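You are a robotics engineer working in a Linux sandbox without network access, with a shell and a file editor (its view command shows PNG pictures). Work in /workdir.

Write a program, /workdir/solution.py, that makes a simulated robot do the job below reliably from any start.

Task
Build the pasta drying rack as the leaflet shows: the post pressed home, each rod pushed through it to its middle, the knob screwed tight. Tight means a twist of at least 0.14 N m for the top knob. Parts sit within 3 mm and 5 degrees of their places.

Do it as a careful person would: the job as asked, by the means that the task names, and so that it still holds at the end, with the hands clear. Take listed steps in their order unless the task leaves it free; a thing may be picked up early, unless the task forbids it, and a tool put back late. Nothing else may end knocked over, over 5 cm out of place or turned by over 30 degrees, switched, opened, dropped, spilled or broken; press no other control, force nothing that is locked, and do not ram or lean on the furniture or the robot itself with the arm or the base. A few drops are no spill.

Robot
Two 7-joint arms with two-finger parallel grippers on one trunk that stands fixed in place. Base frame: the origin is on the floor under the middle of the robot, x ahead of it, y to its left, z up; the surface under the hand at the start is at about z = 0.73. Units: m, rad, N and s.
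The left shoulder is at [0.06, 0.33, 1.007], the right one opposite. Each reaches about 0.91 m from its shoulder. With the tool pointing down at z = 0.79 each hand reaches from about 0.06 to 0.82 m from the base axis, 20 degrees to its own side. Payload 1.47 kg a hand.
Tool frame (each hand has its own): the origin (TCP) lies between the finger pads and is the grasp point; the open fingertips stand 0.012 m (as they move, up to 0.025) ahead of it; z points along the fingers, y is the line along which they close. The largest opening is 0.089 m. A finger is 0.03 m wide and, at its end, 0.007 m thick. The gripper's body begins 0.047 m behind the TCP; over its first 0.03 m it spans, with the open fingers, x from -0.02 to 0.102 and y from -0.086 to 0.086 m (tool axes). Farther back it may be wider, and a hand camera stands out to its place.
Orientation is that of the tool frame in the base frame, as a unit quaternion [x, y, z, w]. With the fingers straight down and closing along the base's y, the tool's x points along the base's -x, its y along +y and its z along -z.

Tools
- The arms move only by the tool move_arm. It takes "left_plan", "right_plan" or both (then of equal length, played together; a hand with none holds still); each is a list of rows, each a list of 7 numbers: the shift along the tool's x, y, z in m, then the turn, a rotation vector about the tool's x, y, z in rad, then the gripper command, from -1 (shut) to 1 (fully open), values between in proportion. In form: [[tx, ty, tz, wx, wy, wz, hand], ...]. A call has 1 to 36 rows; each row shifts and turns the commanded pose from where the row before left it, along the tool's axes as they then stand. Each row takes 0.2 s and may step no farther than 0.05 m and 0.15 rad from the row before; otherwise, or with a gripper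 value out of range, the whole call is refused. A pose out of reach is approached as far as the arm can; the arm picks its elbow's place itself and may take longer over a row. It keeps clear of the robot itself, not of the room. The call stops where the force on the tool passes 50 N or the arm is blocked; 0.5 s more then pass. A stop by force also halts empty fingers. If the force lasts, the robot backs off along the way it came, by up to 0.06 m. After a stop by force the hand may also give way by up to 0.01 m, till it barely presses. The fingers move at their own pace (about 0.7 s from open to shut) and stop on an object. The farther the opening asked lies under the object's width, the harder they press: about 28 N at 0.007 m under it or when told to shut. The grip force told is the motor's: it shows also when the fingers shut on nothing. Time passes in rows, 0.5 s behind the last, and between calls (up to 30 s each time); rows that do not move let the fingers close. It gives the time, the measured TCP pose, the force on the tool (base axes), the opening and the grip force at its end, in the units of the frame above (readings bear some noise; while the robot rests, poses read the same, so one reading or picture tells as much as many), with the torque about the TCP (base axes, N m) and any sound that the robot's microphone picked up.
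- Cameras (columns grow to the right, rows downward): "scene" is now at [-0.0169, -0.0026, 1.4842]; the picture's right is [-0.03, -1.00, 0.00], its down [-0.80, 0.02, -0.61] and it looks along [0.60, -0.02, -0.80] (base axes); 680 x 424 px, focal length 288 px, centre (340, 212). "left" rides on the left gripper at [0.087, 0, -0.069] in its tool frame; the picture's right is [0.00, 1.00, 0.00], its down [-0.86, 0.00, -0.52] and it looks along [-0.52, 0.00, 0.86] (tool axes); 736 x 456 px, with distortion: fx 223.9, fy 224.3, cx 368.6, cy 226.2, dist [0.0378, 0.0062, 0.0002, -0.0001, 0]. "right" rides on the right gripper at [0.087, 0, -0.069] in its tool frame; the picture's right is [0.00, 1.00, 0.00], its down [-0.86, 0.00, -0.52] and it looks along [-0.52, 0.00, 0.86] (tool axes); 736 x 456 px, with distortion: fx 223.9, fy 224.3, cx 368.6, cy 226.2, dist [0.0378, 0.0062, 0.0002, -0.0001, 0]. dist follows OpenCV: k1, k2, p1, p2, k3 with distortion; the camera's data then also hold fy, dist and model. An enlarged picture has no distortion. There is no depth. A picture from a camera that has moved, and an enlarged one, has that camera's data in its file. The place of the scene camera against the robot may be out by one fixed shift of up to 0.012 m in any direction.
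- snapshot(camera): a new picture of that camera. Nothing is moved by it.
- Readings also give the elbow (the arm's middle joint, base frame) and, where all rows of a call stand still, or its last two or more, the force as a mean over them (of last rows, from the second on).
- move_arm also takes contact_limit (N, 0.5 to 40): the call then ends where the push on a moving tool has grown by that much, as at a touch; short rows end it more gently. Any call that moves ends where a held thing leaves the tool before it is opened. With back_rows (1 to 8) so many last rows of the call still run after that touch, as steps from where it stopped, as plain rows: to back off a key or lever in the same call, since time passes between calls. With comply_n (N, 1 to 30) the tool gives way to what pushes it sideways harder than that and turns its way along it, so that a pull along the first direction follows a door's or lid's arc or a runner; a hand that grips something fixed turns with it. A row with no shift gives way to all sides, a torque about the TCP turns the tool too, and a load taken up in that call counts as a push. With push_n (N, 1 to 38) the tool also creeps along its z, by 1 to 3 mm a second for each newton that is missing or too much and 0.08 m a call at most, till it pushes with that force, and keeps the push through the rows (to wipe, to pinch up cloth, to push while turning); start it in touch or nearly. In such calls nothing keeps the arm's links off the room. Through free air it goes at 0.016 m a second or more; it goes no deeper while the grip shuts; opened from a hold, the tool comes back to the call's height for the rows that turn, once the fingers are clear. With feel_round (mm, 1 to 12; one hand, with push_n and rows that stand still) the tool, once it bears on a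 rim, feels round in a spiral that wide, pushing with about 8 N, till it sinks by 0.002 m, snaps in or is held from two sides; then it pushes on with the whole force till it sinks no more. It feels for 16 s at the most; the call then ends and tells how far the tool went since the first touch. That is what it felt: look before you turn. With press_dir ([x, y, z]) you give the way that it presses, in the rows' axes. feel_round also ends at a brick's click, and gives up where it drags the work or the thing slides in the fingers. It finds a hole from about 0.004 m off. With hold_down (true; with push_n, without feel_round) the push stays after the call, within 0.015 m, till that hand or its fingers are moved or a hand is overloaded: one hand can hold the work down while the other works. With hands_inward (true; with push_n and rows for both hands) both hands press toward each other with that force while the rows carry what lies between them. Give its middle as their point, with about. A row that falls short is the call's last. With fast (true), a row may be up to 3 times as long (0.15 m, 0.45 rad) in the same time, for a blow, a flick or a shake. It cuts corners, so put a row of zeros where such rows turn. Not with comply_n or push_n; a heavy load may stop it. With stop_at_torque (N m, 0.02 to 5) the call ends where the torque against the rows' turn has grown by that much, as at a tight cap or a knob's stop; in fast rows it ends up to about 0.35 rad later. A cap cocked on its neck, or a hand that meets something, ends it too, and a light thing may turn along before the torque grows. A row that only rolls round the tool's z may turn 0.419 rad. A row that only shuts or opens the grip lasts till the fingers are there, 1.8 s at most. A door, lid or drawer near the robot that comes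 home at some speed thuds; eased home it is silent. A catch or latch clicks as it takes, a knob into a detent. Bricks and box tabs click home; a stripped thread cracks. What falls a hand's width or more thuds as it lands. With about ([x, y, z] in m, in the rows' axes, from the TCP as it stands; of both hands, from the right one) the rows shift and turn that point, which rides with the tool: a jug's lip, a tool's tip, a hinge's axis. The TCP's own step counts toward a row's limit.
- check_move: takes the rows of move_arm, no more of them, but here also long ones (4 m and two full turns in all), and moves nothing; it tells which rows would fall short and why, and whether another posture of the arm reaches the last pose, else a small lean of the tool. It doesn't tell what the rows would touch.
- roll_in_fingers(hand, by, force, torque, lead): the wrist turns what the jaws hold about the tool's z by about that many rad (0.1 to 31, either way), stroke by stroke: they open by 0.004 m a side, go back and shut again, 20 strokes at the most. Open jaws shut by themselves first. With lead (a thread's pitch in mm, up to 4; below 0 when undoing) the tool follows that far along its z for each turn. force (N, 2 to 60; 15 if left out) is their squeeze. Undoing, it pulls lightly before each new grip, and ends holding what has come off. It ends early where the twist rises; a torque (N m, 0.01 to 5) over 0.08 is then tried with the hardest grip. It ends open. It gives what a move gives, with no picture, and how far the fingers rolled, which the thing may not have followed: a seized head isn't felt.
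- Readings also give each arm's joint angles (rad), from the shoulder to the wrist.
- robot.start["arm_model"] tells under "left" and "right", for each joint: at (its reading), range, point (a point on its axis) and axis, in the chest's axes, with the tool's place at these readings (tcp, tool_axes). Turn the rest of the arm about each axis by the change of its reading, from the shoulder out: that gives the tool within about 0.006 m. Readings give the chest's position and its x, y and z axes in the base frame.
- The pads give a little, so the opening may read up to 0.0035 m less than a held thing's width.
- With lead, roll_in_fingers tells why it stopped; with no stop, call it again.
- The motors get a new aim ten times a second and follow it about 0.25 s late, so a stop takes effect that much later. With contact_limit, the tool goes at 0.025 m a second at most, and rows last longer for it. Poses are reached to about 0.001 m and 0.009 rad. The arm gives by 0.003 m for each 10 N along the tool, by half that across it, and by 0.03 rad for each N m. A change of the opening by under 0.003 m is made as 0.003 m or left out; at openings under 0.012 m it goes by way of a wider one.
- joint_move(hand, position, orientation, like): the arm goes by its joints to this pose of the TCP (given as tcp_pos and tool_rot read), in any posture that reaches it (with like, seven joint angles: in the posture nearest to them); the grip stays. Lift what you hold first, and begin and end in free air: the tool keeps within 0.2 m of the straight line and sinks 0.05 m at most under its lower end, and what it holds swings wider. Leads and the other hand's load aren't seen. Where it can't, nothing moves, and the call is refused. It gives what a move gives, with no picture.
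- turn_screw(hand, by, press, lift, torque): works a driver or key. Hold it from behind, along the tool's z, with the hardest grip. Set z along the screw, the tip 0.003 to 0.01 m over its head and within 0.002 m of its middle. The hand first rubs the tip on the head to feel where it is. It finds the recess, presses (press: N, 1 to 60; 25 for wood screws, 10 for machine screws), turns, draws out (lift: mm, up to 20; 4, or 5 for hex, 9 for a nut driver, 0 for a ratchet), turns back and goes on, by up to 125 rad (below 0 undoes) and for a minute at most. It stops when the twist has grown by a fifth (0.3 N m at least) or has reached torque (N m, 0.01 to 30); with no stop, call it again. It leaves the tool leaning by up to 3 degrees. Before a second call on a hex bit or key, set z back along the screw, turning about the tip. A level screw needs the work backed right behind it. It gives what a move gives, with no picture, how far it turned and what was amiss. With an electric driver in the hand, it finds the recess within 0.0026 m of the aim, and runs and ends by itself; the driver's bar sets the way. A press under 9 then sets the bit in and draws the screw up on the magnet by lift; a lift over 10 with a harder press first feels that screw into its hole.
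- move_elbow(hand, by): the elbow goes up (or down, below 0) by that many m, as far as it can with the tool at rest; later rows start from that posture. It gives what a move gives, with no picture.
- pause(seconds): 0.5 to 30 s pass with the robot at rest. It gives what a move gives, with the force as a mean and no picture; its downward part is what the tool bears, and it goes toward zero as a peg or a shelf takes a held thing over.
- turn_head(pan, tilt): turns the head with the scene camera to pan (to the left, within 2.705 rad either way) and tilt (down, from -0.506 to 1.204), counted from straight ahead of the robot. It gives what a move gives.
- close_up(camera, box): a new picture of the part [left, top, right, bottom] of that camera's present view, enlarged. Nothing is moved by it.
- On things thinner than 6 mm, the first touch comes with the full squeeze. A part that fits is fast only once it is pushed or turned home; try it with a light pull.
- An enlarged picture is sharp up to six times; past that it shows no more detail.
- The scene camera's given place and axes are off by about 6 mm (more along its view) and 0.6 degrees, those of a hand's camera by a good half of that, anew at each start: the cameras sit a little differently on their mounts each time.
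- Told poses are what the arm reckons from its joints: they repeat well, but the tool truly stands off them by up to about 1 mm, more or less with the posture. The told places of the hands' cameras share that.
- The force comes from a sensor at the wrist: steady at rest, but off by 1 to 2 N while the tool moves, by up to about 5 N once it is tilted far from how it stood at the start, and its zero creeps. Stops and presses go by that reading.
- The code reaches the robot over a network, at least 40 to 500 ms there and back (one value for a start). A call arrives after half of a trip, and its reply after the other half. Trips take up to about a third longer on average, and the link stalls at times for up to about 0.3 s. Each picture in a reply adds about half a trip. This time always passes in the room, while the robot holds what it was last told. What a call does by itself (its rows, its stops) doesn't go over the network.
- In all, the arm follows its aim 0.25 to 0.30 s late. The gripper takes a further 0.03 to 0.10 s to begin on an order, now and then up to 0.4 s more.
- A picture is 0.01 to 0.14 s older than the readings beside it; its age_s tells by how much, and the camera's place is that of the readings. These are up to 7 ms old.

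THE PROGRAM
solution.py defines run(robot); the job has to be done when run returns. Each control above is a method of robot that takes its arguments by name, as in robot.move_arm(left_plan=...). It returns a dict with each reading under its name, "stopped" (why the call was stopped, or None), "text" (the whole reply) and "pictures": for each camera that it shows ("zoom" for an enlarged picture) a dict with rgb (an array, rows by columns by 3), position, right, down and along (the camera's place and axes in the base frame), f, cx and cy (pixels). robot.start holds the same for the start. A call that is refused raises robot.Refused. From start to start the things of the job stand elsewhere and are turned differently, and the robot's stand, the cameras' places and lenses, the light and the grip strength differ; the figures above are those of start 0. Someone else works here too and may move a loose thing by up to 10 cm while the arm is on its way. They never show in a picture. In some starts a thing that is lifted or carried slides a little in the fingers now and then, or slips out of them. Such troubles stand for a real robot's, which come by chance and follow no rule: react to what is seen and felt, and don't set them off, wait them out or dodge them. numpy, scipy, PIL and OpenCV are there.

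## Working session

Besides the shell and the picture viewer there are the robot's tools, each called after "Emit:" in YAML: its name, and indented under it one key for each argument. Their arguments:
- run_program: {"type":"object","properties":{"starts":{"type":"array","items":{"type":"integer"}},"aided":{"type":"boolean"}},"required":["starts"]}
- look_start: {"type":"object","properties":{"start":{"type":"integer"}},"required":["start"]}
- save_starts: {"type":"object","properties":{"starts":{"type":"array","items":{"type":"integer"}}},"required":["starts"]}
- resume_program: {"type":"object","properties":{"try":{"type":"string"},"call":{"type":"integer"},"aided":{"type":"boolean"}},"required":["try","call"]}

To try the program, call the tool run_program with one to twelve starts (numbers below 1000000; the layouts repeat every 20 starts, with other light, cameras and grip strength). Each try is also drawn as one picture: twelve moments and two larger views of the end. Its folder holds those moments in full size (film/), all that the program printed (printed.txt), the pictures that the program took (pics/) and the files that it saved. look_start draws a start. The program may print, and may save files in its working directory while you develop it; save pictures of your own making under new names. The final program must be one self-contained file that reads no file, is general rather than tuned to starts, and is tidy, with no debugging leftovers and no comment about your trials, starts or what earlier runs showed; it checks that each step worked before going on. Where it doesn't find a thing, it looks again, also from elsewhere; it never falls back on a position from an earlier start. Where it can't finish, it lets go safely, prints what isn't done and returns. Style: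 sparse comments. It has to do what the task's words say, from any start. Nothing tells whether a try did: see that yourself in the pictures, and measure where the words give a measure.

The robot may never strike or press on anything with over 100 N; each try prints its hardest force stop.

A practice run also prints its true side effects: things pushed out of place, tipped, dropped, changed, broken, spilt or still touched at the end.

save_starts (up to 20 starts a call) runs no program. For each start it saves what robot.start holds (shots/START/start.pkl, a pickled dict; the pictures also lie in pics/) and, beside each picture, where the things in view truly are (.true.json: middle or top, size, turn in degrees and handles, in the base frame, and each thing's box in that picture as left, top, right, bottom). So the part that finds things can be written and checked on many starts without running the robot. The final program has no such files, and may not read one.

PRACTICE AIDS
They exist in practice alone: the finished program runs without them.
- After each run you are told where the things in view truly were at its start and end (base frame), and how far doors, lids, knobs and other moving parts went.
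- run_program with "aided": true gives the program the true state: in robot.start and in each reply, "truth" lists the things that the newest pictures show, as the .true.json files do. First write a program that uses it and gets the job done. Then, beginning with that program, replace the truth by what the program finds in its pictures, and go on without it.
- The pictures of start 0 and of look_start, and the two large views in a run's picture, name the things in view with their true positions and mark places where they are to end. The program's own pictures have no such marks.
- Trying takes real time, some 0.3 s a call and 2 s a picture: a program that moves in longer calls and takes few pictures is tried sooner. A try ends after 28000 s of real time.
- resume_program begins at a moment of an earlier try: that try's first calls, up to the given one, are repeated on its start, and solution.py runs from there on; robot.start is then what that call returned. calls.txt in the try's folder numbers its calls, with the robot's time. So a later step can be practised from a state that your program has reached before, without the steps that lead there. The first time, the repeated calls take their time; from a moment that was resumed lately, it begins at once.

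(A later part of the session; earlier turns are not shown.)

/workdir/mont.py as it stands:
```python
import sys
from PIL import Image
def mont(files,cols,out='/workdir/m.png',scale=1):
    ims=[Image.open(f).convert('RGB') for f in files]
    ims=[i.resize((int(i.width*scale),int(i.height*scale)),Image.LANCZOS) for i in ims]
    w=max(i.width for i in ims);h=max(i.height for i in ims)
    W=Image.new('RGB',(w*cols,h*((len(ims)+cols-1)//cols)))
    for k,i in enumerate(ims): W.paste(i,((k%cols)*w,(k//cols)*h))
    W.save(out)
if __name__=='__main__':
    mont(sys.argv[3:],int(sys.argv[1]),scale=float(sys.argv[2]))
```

```bash
cd /workdir && cat dev/p2_search.py dev/dbg0.py dev/dbg1.py dev/draw.py dev/x2.py dev/kin.py lg.sh
```

```text
LOWER, CROSS, POST = Foot(True), Foot(False), Post()
ROD = Turned("pale", [(0.004, -ROD_HALF), (ROD_RADIUS, 0.003 - ROD_HALF), (ROD_RADIUS, ROD_HALF - 0.003), (0.004, ROD_HALF)], 0.004)
KNOB = Turned("dark", [(0.0148, 0), (KNOB_RADIUS, 0.0033), (KNOB_RADIUS, 0.0217), (0.013, KNOB_HEIGHT)], 0.0015)
LYING = np.array([[0, 0, 1], [1, 0, 0], [0, 1, 0.0]])
CELL = 0.003
FLOOR_PLAN = np.stack(np.meshgrid(np.arange(0.12, 0.95, CELL), np.arange(-0.85, 0.85, CELL), indexing="ij"), -1)


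def corners(shape, T):
    low, high = shape.box
    return carry(T, np.array(np.meshgrid(*zip(low, high))).reshape(3, -1).T)


def middle(shape, T):
    return carry(T, shape.box.mean(0))


def at_height(z):
    return np.dstack([FLOOR_PLAN, np.full(FLOOR_PLAN.shape[:2], z)])


def overhead(view, name, z):
    """One of the view's maps, laid flat at height z."""
    uv, _ = view.project(at_height(z))
    return sample(view.maps[name], uv.clip(-9, 9999)) * view.shows(uv, 0)


def bars(plan, length, width, gap, count):
    """The best places for a bar in a flat map, as (score, place, angle)."""
    n = int((length / 2 + gap + 0.012) / CELL)
    x, y = np.mgrid[-n:n + 1, -n:n + 1] * CELL
    best, angles = np.zeros(plan.shape), np.zeros(plan.shape)
    for angle in np.arange(0, 180, 2 if length > width else 180) * DEG:
        u, v = np.abs(x * np.cos(angle) + y * np.sin(angle)), np.abs(y * np.cos(angle) - x * np.sin(angle))
        outside = np.maximum(u - length / 2, v - width / 2) if length > width else np.hypot(u, v) - width / 2
        core, rim = ramp(-outside, -CELL / 2, CELL / 2), (outside > gap) & (outside < gap + 0.009)
        score = cv2.filter2D(plan.astype(np.float32), -1, core / core.sum() - rim / rim.sum(), borderType=cv2.BORDER_CONSTANT)
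        angles[score > best] = angle
        best = np.maximum(best, score)
    found = []
    for _ in range(count):
        k = np.unravel_index(np.argmax(best), best.shape)
        found.append((best[k], FLOOR_PLAN[k], angles[k]))
        offset = (FLOOR_PLAN - FLOOR_PLAN[k]) @ rot(EZ * angles[k])[:2, :2]
        best[(np.abs(offset[..., 0]) < length * 0.7 + 0.01) & (np.abs(offset[..., 1]) < width * 0.8 + 0.006)] = 0
    return [item for item in found if item[0] > 0.3]


def guesses(view, shape, table_z, near=None, known=()):
    """Rough poses of parts of this shape that lie on the table in the view, best first."""
    length, width, gap, z, count = {LOWER: (0.24, 0.046, 0.006, 0.018, 3), CROSS: (0.24, 0.046, 0.006, 0.022, 3),
                                    POST: (0.32, 0.036, 0.006, 0.028, 2), ROD: (0.3, 0.012, 0.004, 0.024, 12),
                                    KNOB: (0.036, 0.036, 0.008, 0.02, 4)}[shape]
    plan = overhead(view, shape.wood, table_z + z)
    if near is not None:
        plan[norm(FLOOR_PLAN - near[:2], axis=2) > 0.16 + length / 2] = 0
    cells = np.nonzero(plan > 0.05)
    plan[tuple(np.array(cells)[:, hidden_by_parts(view, at_height(table_z + z)[cells], known)])] = 0
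    poses = []
    for _, (x, y), angle in bars(plan, length, width, gap, count):
        R = rot(EZ * angle) @ (LYING if shape in (POST, ROD) else np.eye(3))
        poses.append(pose(np.array([x, y, table_z + z]) - R @ shape.box.mean(0), R))
    return poses


def hidden_by_parts(view, X, bodies):
    """Which points appear at or next to one of the bodies."""
    mask = np.zeros(view.size[::-1], np.uint8)
    for body in bodies:
        uv, depth = view.project(corners(body.shape, body.T))
        if depth.min() > 0.01:
            cv2.fillConvexPoly(mask, cv2.convexHull(uv.clip(-9999, 9999).astype(np.int32)), 1)
    mask = cv2.dilate(mask, np.ones((5, 5), np.uint8))
    u, v = np.clip(view.project(X)[0], 0, view.size - 1).astype(int).T
    return mask[v, u] > 0


def hole_darkness(views, T):
    """How much darker than their rims the post's holes look, were it at T."""
    total = []
    for view in views:
        eye = chain(view.frames)[:3, 3]
        for height, angle in PLAIN_HOLES:
            for out in (toward(angle), -toward(angle)):
                spot = carry(T, out * POST_RADIUS + EZ * (height + np.array([0, 0.003, -0.003, 0.0098, -0.0098]))[:, None])
                uv, _ = view.project(spot)
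                square = unit(eye - spot[0]) @ T[:3, :3] @ out
                if square > 0.4 and view.shows(uv).all():
                    bright = sample(view.maps["bright"], uv)
                    total.append(square * np.clip(bright[3:].max() - bright[:3].mean(), 0, 0.8))
    return sum(total) / (len(total) + 2)


def slide_to_ends(views, T, reach, own=None):
    """How far along itself the rod at T has to go to cover what the views show of it."""
    n = int(reach / MM)
    X = carry(T, np.outer(np.arange(-ROD_HALF / MM - n, ROD_HALF / MM + n + 1) * MM, EZ))
    gain = np.zeros(len(X))
    for view in views:
        eye = chain(view.frames)[:3, 3]
        aside = unit(np.cross(X - eye, T[:3, 2])) * 0.011
        uv, depth = view.project(np.stack([X, X + aside, X - aside]))
        on, left, right = sample(view.maps["pale"], uv.clip(-9, 9999))
        seen = view.shows(uv[0]) & (depth[0] > 0.03) & ~in_line(X, eye, [b for b in view.clutter if b is not own])
        gain += seen * (on * (1 - (left + right) / 4) - 0.5)
    shifts = np.arange(-n, n + 1)
    return shifts[np.argmax(np.convolve(gain, np.ones(len(X) - 2 * n), "valid") - 0.08 * np.abs(shifts))] * MM


def fit_lying(views, shape, T, reach=10 * MM):
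    """Fits a part that lies loose, from a rough pose. Gives its pose and how well it matches."""
    def attempt(start, span, turn):
        pivot = pose(shape.box.mean(0))
        body = Body(shape, Frame(start @ pivot, 0.012, turn), Frame(inv(pivot)))
        for view in views:
            view.frames[0].T = view.frames[0].prior.copy()
        fit([(view, [body]) for view in views], span)
        return body.T, min(match(view, body) for view in views)

    if shape is POST:
        T = attempt(T, reach, [0.06, 0.06, 0])[0]
        ends = [T, T @ pose(EZ * (POST_HEIGHT - TENON[2]), rot(EX * PI)), T @ pose(EZ * POST_HEIGHT, rot(EX * PI))]
        options = [E @ pose(EZ * slide, rot(EZ * roll)) for E in ends
                   for slide in (-0.012, -0.006, 0, 0.006, 0.012) for roll in np.arange(0, PI, 12 * DEG)]
        return attempt(max(options, key=lambda option: hole_darkness(views, option)), 5 * MM, [0.03, 0.03, 0.15])
    if shape is ROD:
        T = attempt(T, min(reach, 7 * MM), [0.04, 0.04, 0])[0]
        return attempt(T @ pose(EZ * slide_to_ends(views, T, 0.15)), 4 * MM, [0.04, 0.04, 0])
    if shape is KNOB:
        pivot = pose(shape.box.mean(0))
        tips = [0 * EZ] + [toward(a) * 0.4 for a in np.arange(6) * PI / 3]
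        results = []
        for tip in tips:
            results.append(attempt(T @ pivot @ spin(tip) @ inv(pivot), reach, [0.2, 0.2, 0]))
            if results[-1][1] > 0.8:
                break
        return max(results, key=lambda result: result[1])
    results = [attempt(T, reach, [0.1, 0.05, 0.08])]
    for roll in (0.17, -0.17):
        if results[-1][1] < 0.85:
            results.append(attempt(results[0][0] @ spin(EX * roll), 4 * MM, [0.1, 0.05, 0.08]))
    return max(results, key=lambda result: result[1])



import pickle as _pk, time as _time
from PIL import Image as _Image
np.set_printoptions(precision=4, suppress=True, linewidth=200)
_LOG = None
def log(*a):
    global _LOG
    if _LOG is None: _LOG = open('log.txt', 'w')
    print(*a, file=_LOG); _LOG.flush()
class Spy:
    def __init__(s, r): s.r = r; s.start = r.start; s.Refused = r.Refused; s.n = 0; s.last = r.start; s.npic = 0; s.truth = r.start.get('truth')
    def __getattr__(s, name):
        f = getattr(s.r, name)
        def call(**kw):
            s.n += 1
            try: r = f(**kw)
            except s.r.Refused as e:
                log(f'#{s.n} {name} REFUSED {e}'); raise
            if r.get('truth'): s.truth = r['truth']
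            if name in ('snapshot', 'close_up'):
                s.npic += 1
                log(f"#{s.n} pic{s.npic} {kw['camera']}")
            elif name == 'check_move':
                log(f'#{s.n} check', r['text'])
            else:
                s.last = r
                hs = [h for h in ('left', 'right') if h + '_plan' in kw or kw.get('hand') == h] or ['left', 'right']
                known = ('tcp_pos','tool_rot','contact_force','mean force','wrist_torque','opening','finger_force','joint angles','elbow','chest ','head pan','joints allow')
                extra = [l for l in r['text'].split('\n') if not any(k in l.split(':')[0] for k in known) and not l.startswith('t:')]
                for h in hs:
                    o = ' '.join(f'{k}={np.round(v, 2) if k in ("press_dir", "by") else v}' for k, v in kw.items() if not k.endswith('_plan') and k not in ('position', 'orientation', 'like', 'hand'))
                    extra = [e.replace('the force on the tool changed by as much as was asked; the commanded pose now lies on the row\'s line, as far along as the tool got', 'touch') for e in extra]
                    log(f"#{s.n} t={r['t']} {name if name != 'move_arm' else ''} {h[0].upper()} n={len(kw.get(h + '_plan', []))} {o or ''} p={r[h + '_tcp_pos']} F={r.get(h + '_mean force', r[h + '_contact_force'])} T={r[h + '_wrist_torque']} op={r[h + '_opening']}/{r[h + '_finger_force']} q={[round(v, 1) for v in r[h + '_joint angles']]} ey={r[h + '_elbow'][1]:.2f} {extra or ''}")
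            return r
        return call

_n = [0]
_fit = fit
def fit(scenes, reach=8 * MM):
    _fit(scenes, reach); _last[:] = [scenes]
_last = [None]
def show(tag, scenes=None):
    scenes = scenes or _last[0]
    _n[0] += 1
    for k, (v, b) in enumerate(scenes):
        draw(v, b, f'd{_n[0]:03d}_{tag}_{k}.jpg')
    log(f'  d{_n[0]:03d}', tag, [[round(float(match(v, x, b)), 2) for x in (b if len(b) < 5 else b[:3] + b[-1:])] for v, b in scenes])
def _hook(cls, name, after):
    if not hasattr(cls, name): return
    f = getattr(cls, name)
    def g(self, *a, **k):
        try: r = f(self, *a, **k)
        except Trouble as e:
            log('  TROUBLE in', name, e)
            if _last[0] and name in ('in_hand', 'calibrate', 'sight', 'rod_offset', 'find_rack', 'knob_gap'): show('bad_' + name)
            raise
        after(self, r, *a, **k); return r
    setattr(cls, name, g)
def _ex(self, r, arm, shape, *a):
    log('  examine', NAMES[shape], None if r is None else (six(r[0]), middle(shape, r[0])))
    if r is None and _last[0]: show('bad_examine')
def _truth(self, word, near):
    t = self.robot.truth
    if t:
        c = [x['centre'] for x in t if word in x['name']]
        if c: return min(c, key=lambda p: norm(np.subtract(p, near)))
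_hook(Job, 'examine', _ex)
_hook(Job, 'take', lambda self, r, arm, shape, *a: (log('  held', None if r is None else six(r)), show('take' if r is not None else 'bad_take')))
_hook(Job, 'in_hand', lambda self, r, arm, shape, held, *a, **k: (log('  in hand', six(inv(held) @ r)), show('inhand')))
_hook(Job, 'sight', lambda self, r, arm, shape, held, *a, **k: (log('  sight: held moved', six(inv(held) @ r), 'rack', six(self.rack.T)), show('sight')))
_hook(Job, 'rod_offset', lambda self, r, k, *a: (log('  rod offset', k, six(self.rods[k].frames[2].T), 'at', self.rods[k].T[:3, 3], 'rack', six(self.rack.T), 'true', _truth(self, 'drying rod', self.rods[k].T[:3, 3])), show('offset')))
_hook(Job, 'fit_rods', lambda self, r, views, rods: len(rods) > 1 and (log('  all rods', np.array([x.frames[2].T[2, 3] * 1000 for x in rods]).round(1), np.round(r, 2)), show('rods')))
_hook(Job, 'knob_gap', lambda self, r: (log('  knob gap', six(self.knob.frames[2].T)), show('gap')))
_hook(Job, 'find_rack', lambda self, r: (log('  find rack', six(self.rack.T)), show('rack')))
_hook(Job, 'calibrate', lambda self, r, *a: (log('  calib', six(self.rack.T), {n: six(inv(self.eyes.nominal[n]) @ m.T) for n, m in self.eyes.mount.items()}), log('  calib', [round(float(match(v, b[0])), 2) for v, b in _last[0]])))
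_hook(Job, 'mate', lambda self, r, arm, home, *a, **k: log('  mate end', six(inv(home) @ arm.tcp)))
_hook(Arm, 'trim', lambda self, r, goal, *a, **k: log('  trim', six(inv(goal) @ self.tcp)))

_G = dict(LOWER=LOWER, CROSS=CROSS, POST=POST, ROD=ROD, KNOB=KNOB, Frame=Frame, Body=Body, Arm=Arm, Eyes=Eyes, Job=Job)
def save_job(job, path):
    class P(_pk.Pickler):
        def persistent_id(s, o):
            if o is job.robot: return 'robot'
            for k, v in _G.items():
                if o is v: return k
    with open(path, 'wb') as f: P(f, 4).dump(job)
def load_job(robot, path):
    class U(_pk.Unpickler):
        def persistent_load(s, k): return robot if k == 'robot' else _G[k]
    job = U(open(path, 'rb')).load()
    return job
_attempt = Job.attempt
def _att(self, name, *a):
    for arm in (self.left, self.right): arm.reply = {k: v for k, v in arm.reply.items() if k != 'pictures'}
    i = [s[0] for s in self.steps()].index(name)
    log(f'== step {i} {name} after call {self.robot.n} cpu {_time.process_time():.0f} wall {_time.time() - _t0:.0f}')
    save_job(self, f'ck{i:02d}.pkl')
    return _attempt(self, name, *a)
Job.attempt = _att
_t0 = _time.time()
_run = run
RESUME = None
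def run(robot):
    import traceback
    try:
        robot = Spy(robot)
        if RESUME:
            job = load_job(robot, f'/workdir/runs/{RESUME[0]}/ck{RESUME[1]:02d}.pkl')
            robot.n = RESUME[2]
            if len(RESUME) > 3: RESUME[3](job)
            else: job.work(RESUME[1])
        else: _run(robot)
        log(f'== end cpu {_time.process_time():.0f} wall {_time.time() - _t0:.0f}')
    except Exception:
        log(traceback.format_exc()); print(traceback.format_exc()[-600:])
def draw(view, bodies, name=None, marks=True):
    im = np.clip(view.rgb, 0, 255).astype(np.uint8).copy()
    for body in bodies:
        e = find_edges(view, body, bodies + view.clutter, 0.7 * MM, False)
        if not e: continue
        r, X, uv, d = residuals(view, body, e)
        ok = (np.abs(r) < np.hypot(1.0, 0.5 * MM * e['scale'])) & (e['weight'] > 0.3)
        for p, o in zip(uv, ok):
            cv2.circle(im, (int(round(p[0] * 8)), int(round(p[1] * 8))), 8, (0, 255, 0) if o else (255, 0, 0), -1, cv2.LINE_AA, 3)
    if name: cv2.imwrite(name, im[..., ::-1], [cv2.IMWRITE_JPEG_QUALITY, 88])
    return im
def sheet(ims, cols=2, scale=1, out='/workdir/m.png'):
    w = max(i.shape[1] for i in ims); h = max(i.shape[0] for i in ims)
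    W = np.zeros((h * ((len(ims) + cols - 1) // cols), w * cols, 3), np.uint8)
    for k, i in enumerate(ims): W[(k // cols) * h:, (k % cols) * w:][:i.shape[0], :i.shape[1]] = i
    cv2.imwrite(out, cv2.resize(W, None, fx=scale, fy=scale, interpolation=cv2.INTER_AREA)[..., ::-1])
def six(T): return np.round(np.r_[T[:3, 3] * 1000, rotvec(T[:3, :3]) / DEG], 2)
def exp(job):
    r = job.robot
    job.rods = job.eyes.rods = dict(enumerate(job.built[3:])); job.built = job.built[:3]
    job.built[1].frames[1].restart([0.0004, 0.0004, 0], [0, 0, 0.015])
    for a in (job.left, job.right):
        a.read(r.start); a.aim = a.tcp.copy()
    job.right.width = 0; job.left.width = 0.01
    job.right.grip(0.048)
    job.knob = Body(KNOB, job.rack, Frame(pose(EZ * (FOOT[2] + POST_HEIGHT))), Frame(pose(EZ * 0.0075)))
    job.work(15)
    r.snapshot(camera='scene')
RESUME = ('016_start6', 13, 668, exp)
import numpy as np,pickle
from scipy.spatial.transform import Rotation as Rot
from scipy.optimize import least_squares
def rv(w): return Rot.from_rotvec(np.asarray(w,float)).as_matrix()
def logr(R): return Rot.from_matrix(R).as_rotvec()
def rz(a): return rv([0,0,a])
DOWN=np.diag([-1.,1,-1])
S=pickle.load(open('/workdir/shots/0/start.pkl','rb'))
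def rod(a,t):
    K=np.array([[0,-a[2],a[1]],[a[2],0,-a[0]],[-a[1],a[0],0]])
    return np.eye(3)+np.sin(t)*K+(1-np.cos(t))*K@K
def fk(h,q):
    m=S['arm_model'][h];R=np.eye(3);t=np.array([0,0,1.007]);P=[];A=[]
    for i in range(7):
        p=np.array(m['point'][i]);a=np.array(m['axis'][i]);a=a/np.linalg.norm(a)
        P.append(R@p+t);A.append(R@a)
        Q=rod(a,q[i]-m['at'][i]);t=t+R@(p-Q@p);R=R@Q
    return R@np.array(m['tcp'])+t,R@np.array(m['tool_axes']).T,np.array(P),np.array(A)
RNG=np.array(S['arm_model']['left']['range'])
def ik(h,p,R,q,it=40):
    q=np.array(q,float)
    for k in range(it):
        t,Q,P,A=fk(h,q)
        e=np.r_[p-t,0.3*logr(R@Q.T)]
        if np.linalg.norm(e)<1e-4: break
        J=np.vstack([np.cross(A,t-P).T,0.3*A.T])
        d=J.T@np.linalg.solve(J@J.T+1e-4*np.eye(6),e)
        q+=d*min(1,0.5/np.abs(d).max())
    else: return None
    q=(q-RNG.mean(1)+np.pi)%(2*np.pi)-np.pi+RNG.mean(1)
    return q
def margin(q): return np.minimum(q-RNG[:,0],RNG[:,1]-q).min()
def sols(h,p,R,n=60,seed=0):
    rs=np.random.RandomState(seed);out=[]
    for i in range(n):
        q=ik(h,np.array(p),R,rs.uniform(RNG[:,0],RNG[:,1]))
        if q is not None and margin(q)>0: out.append(q)
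    return out
def tool(az,tilt):
    # az: azimuth of the camera side; tilt>0: fingers point away from the camera side
    return rz(az-np.pi)@rv([0,-tilt,0])@DOWN
if __name__=='__main__':
    np.set_printoptions(precision=2,suppress=True,linewidth=200)
    def show(h,p,R,k=5):
        s=[q for q in sols(h,p,R,120) if abs(q[4])<2.2 and fk(h,q)[2][3][2]>0.95]
        print(h,p,len(s))
        s.sort(key=lambda q:-margin(q))
        for q in s[:1]+s[len(s)//3:][:1]+s[2*len(s)//3:][:1]: print('   ',q,'m %.2f'%margin(q),'elbow',fk(h,q)[2][3],'wrist',fk(h,q)[2][4])
    print(tool(np.pi,0.4))
    for p in [(0.335,0.464,0.765),(0.335,0.33,0.765),(0.335,0.224,0.765),(0.385,0.074,0.765),(0.535,0.024,0.765),(0.535,0.364,0.765)]:
        show('left',p,tool(np.pi,0.4))
#!/bin/bash
# lg.sh run from to
d=$(ls -d /workdir/runs/$1*); awk -v a=${2:-0} -v b=${3:-99999} '{ if (match($0,/^#[0-9]+/)) n=substr($0,2,RLENGTH-1)+0; if (n>=a && n<=b) print }' $d/log.txt | grep -v '^#[0-9]* pic' | sed 's/array(//g; s/, /,/g; s/  */ /g' | cut -c1-${4:-330}
```

```bash
cd /workdir && ls runs | tail -15; ./lg.sh 021_start19 352 378 300; ls runs/021_start19
```

```text
018_start6
019_start6
020_start6
021_start0
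021_start1
021_start11
021_start14
021_start15
021_start19
021_start2
021_start3
021_start4
021_start5
021_start8
021_start9
#352 t=664.1 L n=1 p=[0.5153,0.1202,0.9682] F=[0.56,1.18,-1.06] T=[-0.22,0.06,-0.03] op=0.0116/28.0 q=[2.4,-0.1,-2.0,2.0,0.1,1.0,2.1] ey=0.32 
#353 t=665.9 L n=5 contact_limit=3 p=[0.5163,0.1173,0.9682] F=[0.41,1.2,-0.92] T=[-0.21,0.05,-0.05] op=0.0116/28.3 q=[2.4,-0.1,-2.0,2.0,0.1,1.0,2.1] ey=0.32 
#354 t=667.2 L n=1 p=[0.5162,0.1174,0.9683] F=[0.42,1.21,-0.98] T=[-0.21,0.04,-0.05] op=0.0284/0.1 q=[2.4,-0.1,-2.0,2.0,0.1,1.0,2.1] ey=0.32 
#355 t=669.6 L n=8 p=[0.5036,0.1858,1.0488] F=[0.7,1.4,-1.1] T=[-0.25,0.09,-0.05] op=0.0284/0.0 q=[2.4,0.2,-2.3,2.0,0.4,1.3,1.8] ey=0.29 
 rod offset 4 [-0.01 -0.08 -0.5 0.2 -0.06 -0. ] at [ 0.5391 -0.0064 0.9604] rack [538.78 -5.87 729.8 0.05 0.01 100.66] true [0.54,-0.005,0.96]
 d041 offset [[0.88,0.93,0.87,0.86],[0.89,0.84,0.85,0.68]]
== step 9 rod 6 after call 357 cpu 36 wall 1126
#358 t=672.6 R n=1 p=[0.5395,-0.0056,1.0482] F=[-0.55,-0.07,0.73] T=[0.04,-0.08,0.0] op=0.0481/0.0 q=[0.9,0.4,-0.4,1.3,0.1,1.4,2.0] ey=-0.22 
#359 t=674.7 R n=6 p=[0.5389,-0.0055,1.0478] F=[-0.44,-0.25,0.39] T=[0.01,-0.05,0.01] op=0.0481/0.0 q=[0.8,0.4,-0.3,1.3,0.1,1.4,1.6] ey=-0.23 
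 trim [-0.48 -0.14 -0. 0.06 0.1 -0. ]
#360 t=676.4 R n=1 p=[0.5391,-0.0055,1.0479] F=[-0.33,0.3,0.54] T=[0.05,-0.06,0.0] op=0.036/27.7 q=[0.8,0.4,-0.3,1.3,0.1,1.4,1.6] ey=-0.23 
#361 t=679.0 R n=9 p=[0.5389,-0.0054,1.048] F=[-1.1,-0.5,3.3] T=[0.03,-0.03,0.21] op=0.0357/27.5 q=[0.9,0.4,-0.4,1.3,0.1,1.4,2.0] ey=-0.22 
#362 t=682.6 L n=14 p=[0.5157,0.2895,0.9463] F=[0.5,1.2,-0.6] T=[-0.18,0.02,-0.07] op=0.0191/0.0 q=[2.6,0.3,-2.5,2.4,0.2,0.6,-0.1] ey=0.28 
 examine rod ([590.42,323.67,753.34, 69.24, 69.28, 69.33]),[0.5904,0.3237,0.7533]))
#365 t=686.3 L n=5 p=[0.5831,0.3234,0.8377] F=[0.1,1.4,-1.0] T=[-0.22,0.05,0.02] op=0.0191/0.1 q=[2.6,-0.6,-2.5,1.8,-0.3,1.2,0.2] ey=0.40 
#367 t=690.2 L n=4 contact_limit=6 p=[0.5701,0.3225,0.7762] F=[0.7,1.0,-0.9] T=[-0.16,0.12,0.02] op=0.0191/0.0 q=[2.6,-0.6,-2.5,1.8,-0.4,1.0,0.3] ey=0.41 
#368 t=691.7 L n=1 p=[0.5699,0.3227,0.7762] F=[0.63,1.41,-0.88] T=[-0.22,0.11,0.03] op=0.0151/0.0 q=[2.6,-0.6,-2.5,1.8,-0.4,1.0,0.3] ey=0.41 
#369 t=692.9 L n=2 contact_limit=6 p=[0.5687,0.3226,0.7703] F=[0.6,1.4,-1.0] T=[-0.22,0.1,0.03] op=0.0151/0.0 q=[2.6,-0.7,-2.5,1.8,-0.4,1.0,0.3] ey=0.41 
#370 t=694.1 L n=1 p=[0.5687,0.3231,0.7705] F=[0.57,2.08,-0.89] T=[-0.17,0.11,0.0] op=0.0116/28.0 q=[2.6,-0.7,-2.5,1.8,-0.4,1.0,0.3] ey=0.41 
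 held [ 24.39 -0.4 11.82 -77.74 77.78 -63.42]
 d042 take [[0.96],[0.91]]
#371 t=700.2 L n=26 p=[0.5265,0.1722,1.0071] F=[-0.8,-0.1,17.7] T=[-0.06,0.48,0.01] op=0.0116/27.5 q=[2.4,0.0,-2.2,2.0,0.2,1.1,1.8] ey=0.32 
#372 t=701.2 L n=1 p=[0.5249,0.174,1.0024] F=[-0.5,-0.9,27.5] T=[-0.09,0.45,0.01] op=0.0116/28.3 q=[2.4,0.0,-2.2,2.0,0.2,1.1,1.8] ey=0.32 
#373 t=702.2 L n=1 p=[0.5251,0.1749,1.0023] F=[-0.6,-1.2,36.5] T=[0.06,0.49,0.01] op=0.0116/27.9 q=[2.4,0.0,-2.2,2.0,0.2,1.1,1.8] ey=0.32 
#374 t=703.5 pause L n=0 seconds=0.5 p=[0.5251,0.1749,1.0023] F=[-0.5,-1.14,36.47] T=[0.05,0.48,0.01] op=0.0116/28.1 q=[2.4,0.0,-2.2,2.0,0.2,1.1,1.8] ey=0.31 
#374 t=703.5 pause R n=0 seconds=0.5 p=[0.5384,-0.0055,1.0481] F=[0.0,0.46,3.39] T=[0.04,-0.01,0.12] op=0.0357/27.7 q=[0.9,0.4,-0.4,1.3,0.1,1.4,2.0] ey=-0.22 
#375 t=705.6 L n=6 p=[0.5215,0.1781,1.0301] F=[0.8,1.3,-1.1] T=[-0.24,0.09,-0.05] op=0.0116/27.7 q=[2.4,0.0,-2.2,1.9,0.3,1.2,1.8] ey=0.31 
#376 t=707.0 L n=3 p=[0.5249,0.175,1.052] F=[0.7,1.4,-1.1] T=[-0.24,0.08,-0.04] op=0.0116/27.6 q=[2.3,0.1,-2.1,1.9,0.2,1.3,1.8] ey=0.31 
#377 t=712.0 L n=27 p=[0.568,0.323,0.9924] F=[0.6,1.5,0.8] T=[-0.23,0.13,0.02] op=0.0116/28.1 q=[2.4,-0.4,-2.2,1.6,-0.3,1.5,0.3] ey=0.40 ['stops so far: 1,the hardest at 50 N','stopped in row 21 (left hand): the force on the tool passed its limit at 50 N (the readings are from after the stop); the c
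#378 t=713.2 pause L n=0 seconds=0.5 p=[0.568,0.3231,0.9924] F=[0.54,1.4,0.7] T=[-0.22,0.15,0.02] op=0.0116/27.6 q=[2.4,-0.4,-2.2,1.6,-0.3,1.5,0.3] ey=0.40 ['stops so far: 1,the hardest at 50 N']
#378 t=713.2 pause R n=0 seconds=0.5 p=[0.5387,-0.0054,1.0481] F=[-0.83,-0.36,0.82] T=[0.04,-0.09,0.07] op=0.0357/27.8 q=[0.9,0.4,-0.4,1.3,0.1,1.4,2.0] ey=-0.22 ['stops so far: 1,the hardest at 50 N']
calls.txt
ck00.pkl
ck01.pkl
ck02.pkl
ck03.pkl
ck04.pkl
ck05.pkl
ck06.pkl
ck07.pkl
ck08.pkl
ck09.pkl
d001_take_0.jpg
d001_take_1.jpg
d002_inhand_0.jpg
d003_bad_take_0.jpg
d003_bad_take_1.jpg
d004_bad_examine_0.jpg
d005_take_0.jpg
d005_take_1.jpg
d006_inhand_0.jpg
d007_sight_0.jpg
d007_sight_1.jpg
d008_sight_0.jpg
d008_sight_1.jpg
d009_take_0.jpg
d009_take_1.jpg
d010_inhand_0.jpg
d011_sight_0.jpg
d011_sight_1.jpg
d012_sight_0.jpg
d012_sight_1.jpg
d013_rack_0.jpg
d014_take_0.jpg
d014_take_1.jpg
d015_sight_0.jpg
d015_sight_1.jpg
d015_sight_2.jpg
d016_sight_0.jpg
d016_sight_1.jpg
d016_sight_2.jpg
d017_offset_0.jpg
d017_offset_1.jpg
d018_offset_0.jpg
d018_offset_1.jpg
d019_offset_0.jpg
d019_offset_1.jpg
d020_take_0.jpg
d020_take_1.jpg
d021_sight_0.jpg
d021_sight_1.jpg
d021_sight_2.jpg
d022_sight_0.jpg
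d022_sight_1.jpg
d022_sight_2.jpg
d023_offset_0.jpg
d023_offset_1.jpg
d024_offset_0.jpg
d024_offset_1.jpg
d025_offset_0.jpg
d025_offset_1.jpg
d026_take_0.jpg
d026_take_1.jpg
d027_sight_0.jpg
d027_sight_1.jpg
d027_sight_2.jpg
d028_sight_0.jpg
d028_sight_1.jpg
d028_sight_2.jpg
d029_offset_0.jpg
d029_offset_1.jpg
d030_offset_0.jpg
d030_offset_1.jpg
d031_take_0.jpg
d031_take_1.jpg
d032_sight_0.jpg
d032_sight_1.jpg
d032_sight_2.jpg
d033_sight_0.jpg
d033_sight_1.jpg
d033_sight_2.jpg
d034_offset_0.jpg
d034_offset_1.jpg
d035_offset_0.jpg
d035_offset_1.jpg
d036_take_0.jpg
d036_take_1.jpg
d037_sight_0.jpg
d037_sight_1.jpg
d037_sight_2.jpg
d038_sight_0.jpg
d038_sight_1.jpg
d038_sight_2.jpg
d039_offset_0.jpg
d039_offset_1.jpg
d040_offset_0.jpg
d040_offset_1.jpg
d041_offset_0.jpg
d041_offset_1.jpg
d042_take_0.jpg
d042_take_1.jpg
film
film.png
log.txt
pics
printed.txt
solution.py
```

```bash
cd /workdir && for s in 0 1 2 3 4 5 8 9 11 14 15 19; do echo "--- $s"; cat runs/021_start$s/printed.txt | cut -c1-160 | uniq -c | head -20; done
```

```text
--- 0
      1 fit the cross foot: the right hand fell short by 0.364 m (stopped in row 5 (right hand): the held thing left the tool; the commanded pose is now the measured on
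      1 rod 9: the left hand fell short by 0.096 m (stopped in row 22 (left hand): the held thing left the tool; the commanded pose is now the measured one)
      1 rod 9: the left hand fell short by 0.176 m (out of reach)
      1 rod 9: the left hand fell short by 0.010 m (out of reach)
      2 rod 9: the left hand fell short by 0.177 m (out of reach)
      1 not done: rod 9, check the rods, check the post, screw the knob tight, look the rack over
--- 1
      1 rod 8: the rack is not where it was
      1 screw the knob tight: the right hand fell short by 0.143 m (out of reach)
      4 screw the knob tight: the right hand fell short by 0.145 m (out of reach)
      1 not done: screw the knob tight, look the rack over
--- 2
      1 rod 1: the left hand fell short by 0.046 m (stopped in row 7 (left hand): the held thing left the tool; the commanded pose is now the measured one)
      1 rod 1: the left hand fell short by 0.413 m (out of reach)
      2 rod 2: the rod would not go to its middle
      1 rod 3: the rod has slipped
      1 rod 7: the rod would not go to its middle
      1 the rack is built
--- 3
      1 rod 5: the rod has slipped
      1 rod 9: the left hand fell short by 0.286 m (stopped in row 6 (left hand): the held thing left the tool; the commanded pose is now the measured one)
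      4 rod 9: no rod could be picked up
      1 not done: rod 9, check the rods, check the post, screw the knob tight, look the rack over
--- 4
      1 look the rack over: the right hand fell short by 0.015 m (stopped in row 3 (right hand): the force on the tool passed its limit at 56 N (the readings are from a
      1 look the rack over: the right hand fell short by 0.014 m (stopped in row 3 (right hand): the force on the tool passed its limit at 54 N (the readings are from a
      1 look the rack over: the right hand fell short by 0.013 m (stopped in row 3 (right hand): the force on the tool passed its limit at 52 N (the readings are from a
      1 look the rack over: the right hand fell short by 0.018 m (stopped in row 4 (right hand): the force on the tool passed its limit at 52 N (the readings are from a
      1 look the rack over: the post's top was missed
      1 not done: look the rack over
--- 5
      1 fit the cross foot: the right hand fell short by 0.326 m (stopped in row 7 (right hand): the held thing left the tool; the commanded pose is now the measured on
      1 screw the knob tight: the right hand fell short by 0.058 m (stopped in row 13 (right hand): the arm was blocked (hand on something outside); the commanded pose 
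      4 screw the knob tight: no knob could be picked up
      1 not done: screw the knob tight, look the rack over
--- 8
      1 stand the post in the feet: the right hand fell short by 0.011 m (out of reach)
      1 stand the post in the feet: the right hand fell short by 0.013 m (out of reach)
      1 stand the post in the feet: the right hand fell short by 0.012 m (out of reach)
      1 stand the post in the feet: the right hand fell short by 0.013 m (out of reach)
      1 stand the post in the feet: the right hand fell short by 0.011 m (out of reach)
      1 not done: stand the post in the feet, press the post home, rod 1, rod 2, rod 3, rod 4, rod 5, rod 6, rod 7, rod 8, rod 9, check the rods, check the post, screw 
--- 9
      1 rod 8: the rack is not where it was
      1 look the rack over: the left hand fell short by 0.392 m (out of reach)
      4 look the rack over: the rack can't be made out
      1 not done: look the rack over
--- 11
      1 look the rack over: the left hand fell short by 0.380 m (out of reach)
      1 look the rack over: the left hand fell short by 0.351 m (out of reach)
      1 the rack is built
--- 14
      1 the rack is built
--- 15
      1 check the rods: the right hand fell short by 0.010 m (out of reach)
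      1 check the rods: the right hand fell short by 0.012 m (stopped in row 3 (right hand): the force on the tool passed its limit at 52 N (the readings are from after
      1 check the rods: the right hand fell short by 0.015 m (stopped in row 3 (right hand): the force on the tool passed its limit at 52 N (the readings are from after
      1 check the rods: the right hand fell short by 0.010 m (out of reach)
      1 check the rods: the right hand fell short by 0.016 m (stopped in row 3 (right hand): the force on the tool passed its limit at 54 N (the readings are from after
      1 not done: check the rods, check the post, screw the knob tight, look the rack over
--- 19
      1 rod 6: the left hand fell short by 0.006 m (out of reach)
      1 rod 6: the left hand fell short by 0.182 m (stopped in row 21 (left hand): the force on the tool passed its limit at 50 N (the readings are from after the stop)
      1 rod 6: the left hand fell short by 0.182 m (stopped in row 5 (left hand): the force on the tool passed its limit at 50 N (the readings are from after the stop);
      1 rod 6: the left hand fell short by 0.182 m (stopped in row 6 (left hand): the force on the tool passed its limit at 61 N (the readings are from after the stop);
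      1 rod 6: the left hand fell short by 0.182 m (stopped in row 6 (left hand): the force on the tool passed its limit at 62 N (the readings are from after the stop);
      1 not done: rod 6, rod 7, rod 8, rod 9, check the rods, check the post, screw the knob tight, look the rack over
```

```bash
cd /workdir && ls runs/021_start19/film runs/021_start19/pics | tail -50 | head -60; head -3 runs/021_start19/calls.txt; grep -n "^37[0-9]" runs/021_start19/calls.txt | cut -c1-200
```

```text
332_zoom.json
332_zoom.png
333_zoom.json
333_zoom.png
334_zoom.json
334_zoom.png
342_zoom.json
342_zoom.png
343_zoom.json
343_zoom.png
353_zoom.json
353_zoom.png
354_zoom.json
354_zoom.png
362_zoom.json
362_zoom.png
363_zoom.json
363_zoom.png
365_zoom.json
365_zoom.png
372_zoom.json
372_zoom.png
373_zoom.json
373_zoom.png
374_zoom.json
374_zoom.png
376_zoom.json
376_zoom.png
377_zoom.json
377_zoom.png
378_zoom.json
378_zoom.png
386_zoom.json
386_zoom.png
387_zoom.json
387_zoom.png
398_zoom.json
398_zoom.png
399_zoom.json
399_zoom.png
405_zoom.json
405_zoom.png
406_zoom.json
406_zoom.png
412_zoom.json
412_zoom.png
413_zoom.json
413_zoom.png
415_zoom.json
415_zoom.png
1 5.6 s move_arm
2 7.0 s joint_move
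3 12.6 s move_arm
370:370 694.1 s move_arm
371:371 700.2 s move_arm
372:372 701.2 s move_arm
373:373 702.2 s move_arm
374:374 703.5 s pause
375:375 705.6 s move_arm
376:376 707.0 s move_arm
377:377 712.0 s move_arm
378:378 713.2 s pause
379:379 715.2 s move_arm
```

```bash
cd /workdir && ls runs/021_start19/film; python3 mont.py 2 1 runs/021_start19/d041_offset_0.jpg runs/021_start19/d041_offset_1.jpg runs/021_start19/d042_take_0.jpg runs/021_start19/d042_take_1.jpg; ./lg.sh 021_start19 0 400 200 | grep -n "rod offset\|sight\|== step" | cut -c1-220
```

```text
00_0s.png
01_39s.png
02_62s.png
03_101s.png
04_129s.png
05_191s.png
06_239s.png
07_330s.png
08_411s.png
09_562s.png
10_659s.png
11_740s.png
1:== step 0 lay the lower foot after call 0 cpu 0 wall 0
43:== step 1 fit the cross foot after call 56 cpu 5 wall 104
68: sight: held moved [-1.69 -0.25 0.35 -0.33 -0.3 -0. ] rack [537.3 -5.59 729.55 -0.01 -0.1 175.01]
69: d007 sight [[0.81,0.94],[0.92,0.78]]
72: sight: held moved [-0.18 -0.11 0.15 -0.16 0.03 -0.02] rack [537.46 -5.27 730.16 -0.11 -0.11 175.16]
73: d008 sight [[0.82,0.91],[0.83,0.81]]
82:== step 2 stand the post in the feet after call 92 cpu 12 wall 178
101: sight: held moved [-0.26 0.86 1.87 0.36 -0.87 -0.09] rack [537.87 -6.5 729.54 0.04 0.09 175.27]
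102: d011 sight [[0.91,0.93,0.73],[0.82,0.87,0.96]]
105: sight: held moved [ 0.28 0.37 0.01 0.05 0.07 -0.12] rack [537.93 -6.73 729.52 0.04 0.08 175.25]
106: d012 sight [[0.91,0.93,0.71],[0.78,0.94,0.95]]
116:== step 3 press the post home after call 121 cpu 15 wall 260
122:== step 4 rod 1 after call 126 cpu 17 wall 273
141: sight: held moved [ 0.53 1.12 0.56 -0.07 -0.04 0.04] rack [538.29 -5.81 730.85 0.15 0.16 175.11]
142: d015 sight [[0.93,0.75,0.46,0.94],[0.94,0.0,0.54,0.91],[0.9,0.95,0.94,0.78]]
145: sight: held moved [-0.21 -0.34 -0.24 0.12 -0.09 -0.01] rack [538.34 -5.92 730.78 0.13 0.12 175.06]
146: d016 sight [[0.94,0.84,0.4,0.95],[0.93,0.0,0.67,0.9],[0.89,0.95,0.95,0.72]]
155: rod offset 0 [ -0.15 -3.09 125.38 1.77 -0.07 -0. ] at [0.5278 0.119 0.8795] rack [538.19 -6.09 730.23 0.3 0.13 175.08] true [0.528,0.12,0.879]
166: rod offset 0 [-0.03 -0.06 2.74 0.11 -0.32 0. ] at [ 0.5383 -0.0031 0.8825] rack [538.12 -6.04 730.02 0.23 0.1 175.14] true [0.539,-0.002,0.882]
173: rod offset 0 [ 0.15 -0.12 0.67 0.05 0.12 -0. ] at [ 0.5381 -0.0053 0.8824] rack [538.03 -6.14 730.04 0.18 0.09 175.11] true [0.539,-0.004,0.882]
175:== step 5 rod 2 after call 179 cpu 22 wall 417
192: sight: held moved [ 1.42 0.33 -0.49 0.06 0.08 0.13] rack [538.68 -5.91 730.1 0.12 0.12 154.98]
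193: d021 sight [[0.89,0.89,0.71,0.91],[0.83,0.0,0.62,0.92],[0.93,0.95,0.94,0.88]]
195: sight: held moved [-0.22 0.46 0.19 -0.09 -0. -0.02] rack [538.85 -5.68 730.47 0.13 0.09 154.96]
196: d022 sight [[0.9,0.89,0.62,0.94],[0.83,0.22,0.71,0.91],[0.92,0.96,0.95,0.78]]
204: rod offset 1 [ 0.05 -3.13 125.54 1.8 -0.13 -0. ] at [0.5276 0.1192 0.8988] rack [538.47 -5.97 730.01 0.15 0.12 155.09] true [0.528,0.12,0.898]
214: rod offset 1 [ 0.38 -0.24 1.95 -0.03 0.08 -0. ] at [ 0.5383 -0.0038 0.9017] rack [538.58 -5.82 729.94 0.12 0.06 154.98] true [0.539,-0.003,0.901]
222: rod offset 1 [ 0.11 -0.14 0.93 0.03 -0.13 0. ] at [ 0.5389 -0.0047 0.9019] rack [538.86 -5.71 729.98 0.11 0.05 154.95] true [0.539,-0.004,0.901]
224:== step 6 rod 3 after call 227 cpu 25 wall 587
241: sight: held moved [-0.22 0.13 -0.75 -0.12 0.16 -0.03] rack [539.16 -5.62 730.15 0.07 0.03 135.79]
242: d027 sight [[0.88,0.9,0.76,0.92],[0.54,0.86,0.74,0.92],[0.89,0.95,0.93,0.78]]
244: sight: held moved [-0.22 0.43 0.32 0.06 -0. -0.02] rack [539.4 -5.66 730.33 0.09 0.05 135.77]
245: d028 sight [[0.91,0.9,0.62,0.93],[0.7,0.88,0.74,0.91],[0.89,0.95,0.92,0.85]]
253: rod offset 2 [ 0.05 -3.19 123.87 1.79 0.07 0. ] at [0.5268 0.1174 0.9183] rack [539.08 -5.89 729.9 0.12 0.07 135.84] true [0.527,0.118,0.918]
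263: rod offset 2 [-0.13 -0.03 0.32 0.18 -0.22 0. ] at [ 0.5394 -0.0054 0.9213] rack [538.99 -5.65 729.71 0.13 0.03 135.83] true [0.54,-0.004,0.921]
265:== step 7 rod 4 after call 267 cpu 29 wall 755
282: sight: held moved [ 0.4 0.54 -0.69 -0.22 0.32 0.03] rack [539.57 -5.23 730.29 0.07 0.02 116.42]
283: d032 sight [[0.86,0.92,0.66,0.92],[0.0,0.88,0.82,0.91],[0.89,0.94,0.89,0.82]]
285: sight: held moved [-0.1 -0.12 0.2 0.28 -0.03 -0.01] rack [539.69 -5.38 730.12 0.06 -0.02 116.42]
286: d033 sight [[0.86,0.95,0.68,0.94],[0.0,0.81,0.82,0.91],[0.9,0.93,0.92,0.85]]
295: rod offset 3 [ 0.02 -3.08 123.04 1.79 0.04 0. ] at [0.526 0.1165 0.9378] rack [539.49 -5.8 729.74 0.06 0.05 116.38] true [0.526,0.118,0.937]
305: rod offset 3 [ 0.19 -0.17 1.24 0.11 0.09 -0. ] at [ 0.5389 -0.0045 0.9407] rack [539.06 -5.61 729.72 0.07 0.02 116.4 ] true [0.539,-0.003,0.94]
307:== step 8 rod 5 after call 308 cpu 33 wall 927
325: sight: held moved [ 1.7 -1.44 -0.61 1.74 0.24 0.15] rack [538.97 -5.51 730.24 0.06 0.02 100.66]
326: d037 sight [[0.85,0.95,0.7,0.9],[0.0,0.78,0.78,0.9],[0.9,0.86,0.86,0.72]]
328: sight: held moved [0.13 0.07 0.73 0.2 0.15 0.01] rack [539.17 -5.39 730.37 0.07 0.01 100.8 ]
329: d038 sight [[0.82,0.96,0.65,0.89],[0.0,0.71,0.71,0.91],[0.9,0.84,0.9,0.79]]
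337: rod offset 4 [ -0.09 -3.11 123.3 1.78 0.2 0. ] at [0.5168 0.1152 0.957 ] rack [539.22 -6.03 729.49 0.04 0.05 100.62] true [0.517,0.116,0.957]
348: rod offset 4 [-0.04 -0.1 2.23 0.19 0.26 0. ] at [ 0.5387 -0.0036 0.9603] rack [538.87 -5.8 729.71 0.04 0.03 100.66] true [0.539,-0.003,0.96]
355: rod offset 4 [-0.01 -0.08 -0.5 0.2 -0.06 -0. ] at [ 0.5391 -0.0064 0.9604] rack [538.78 -5.87 729.8 0.05 0.01 100.66] true [0.54,-0.005,0.96]
357:== step 9 rod 6 after call 357 cpu 36 wall 1126
```

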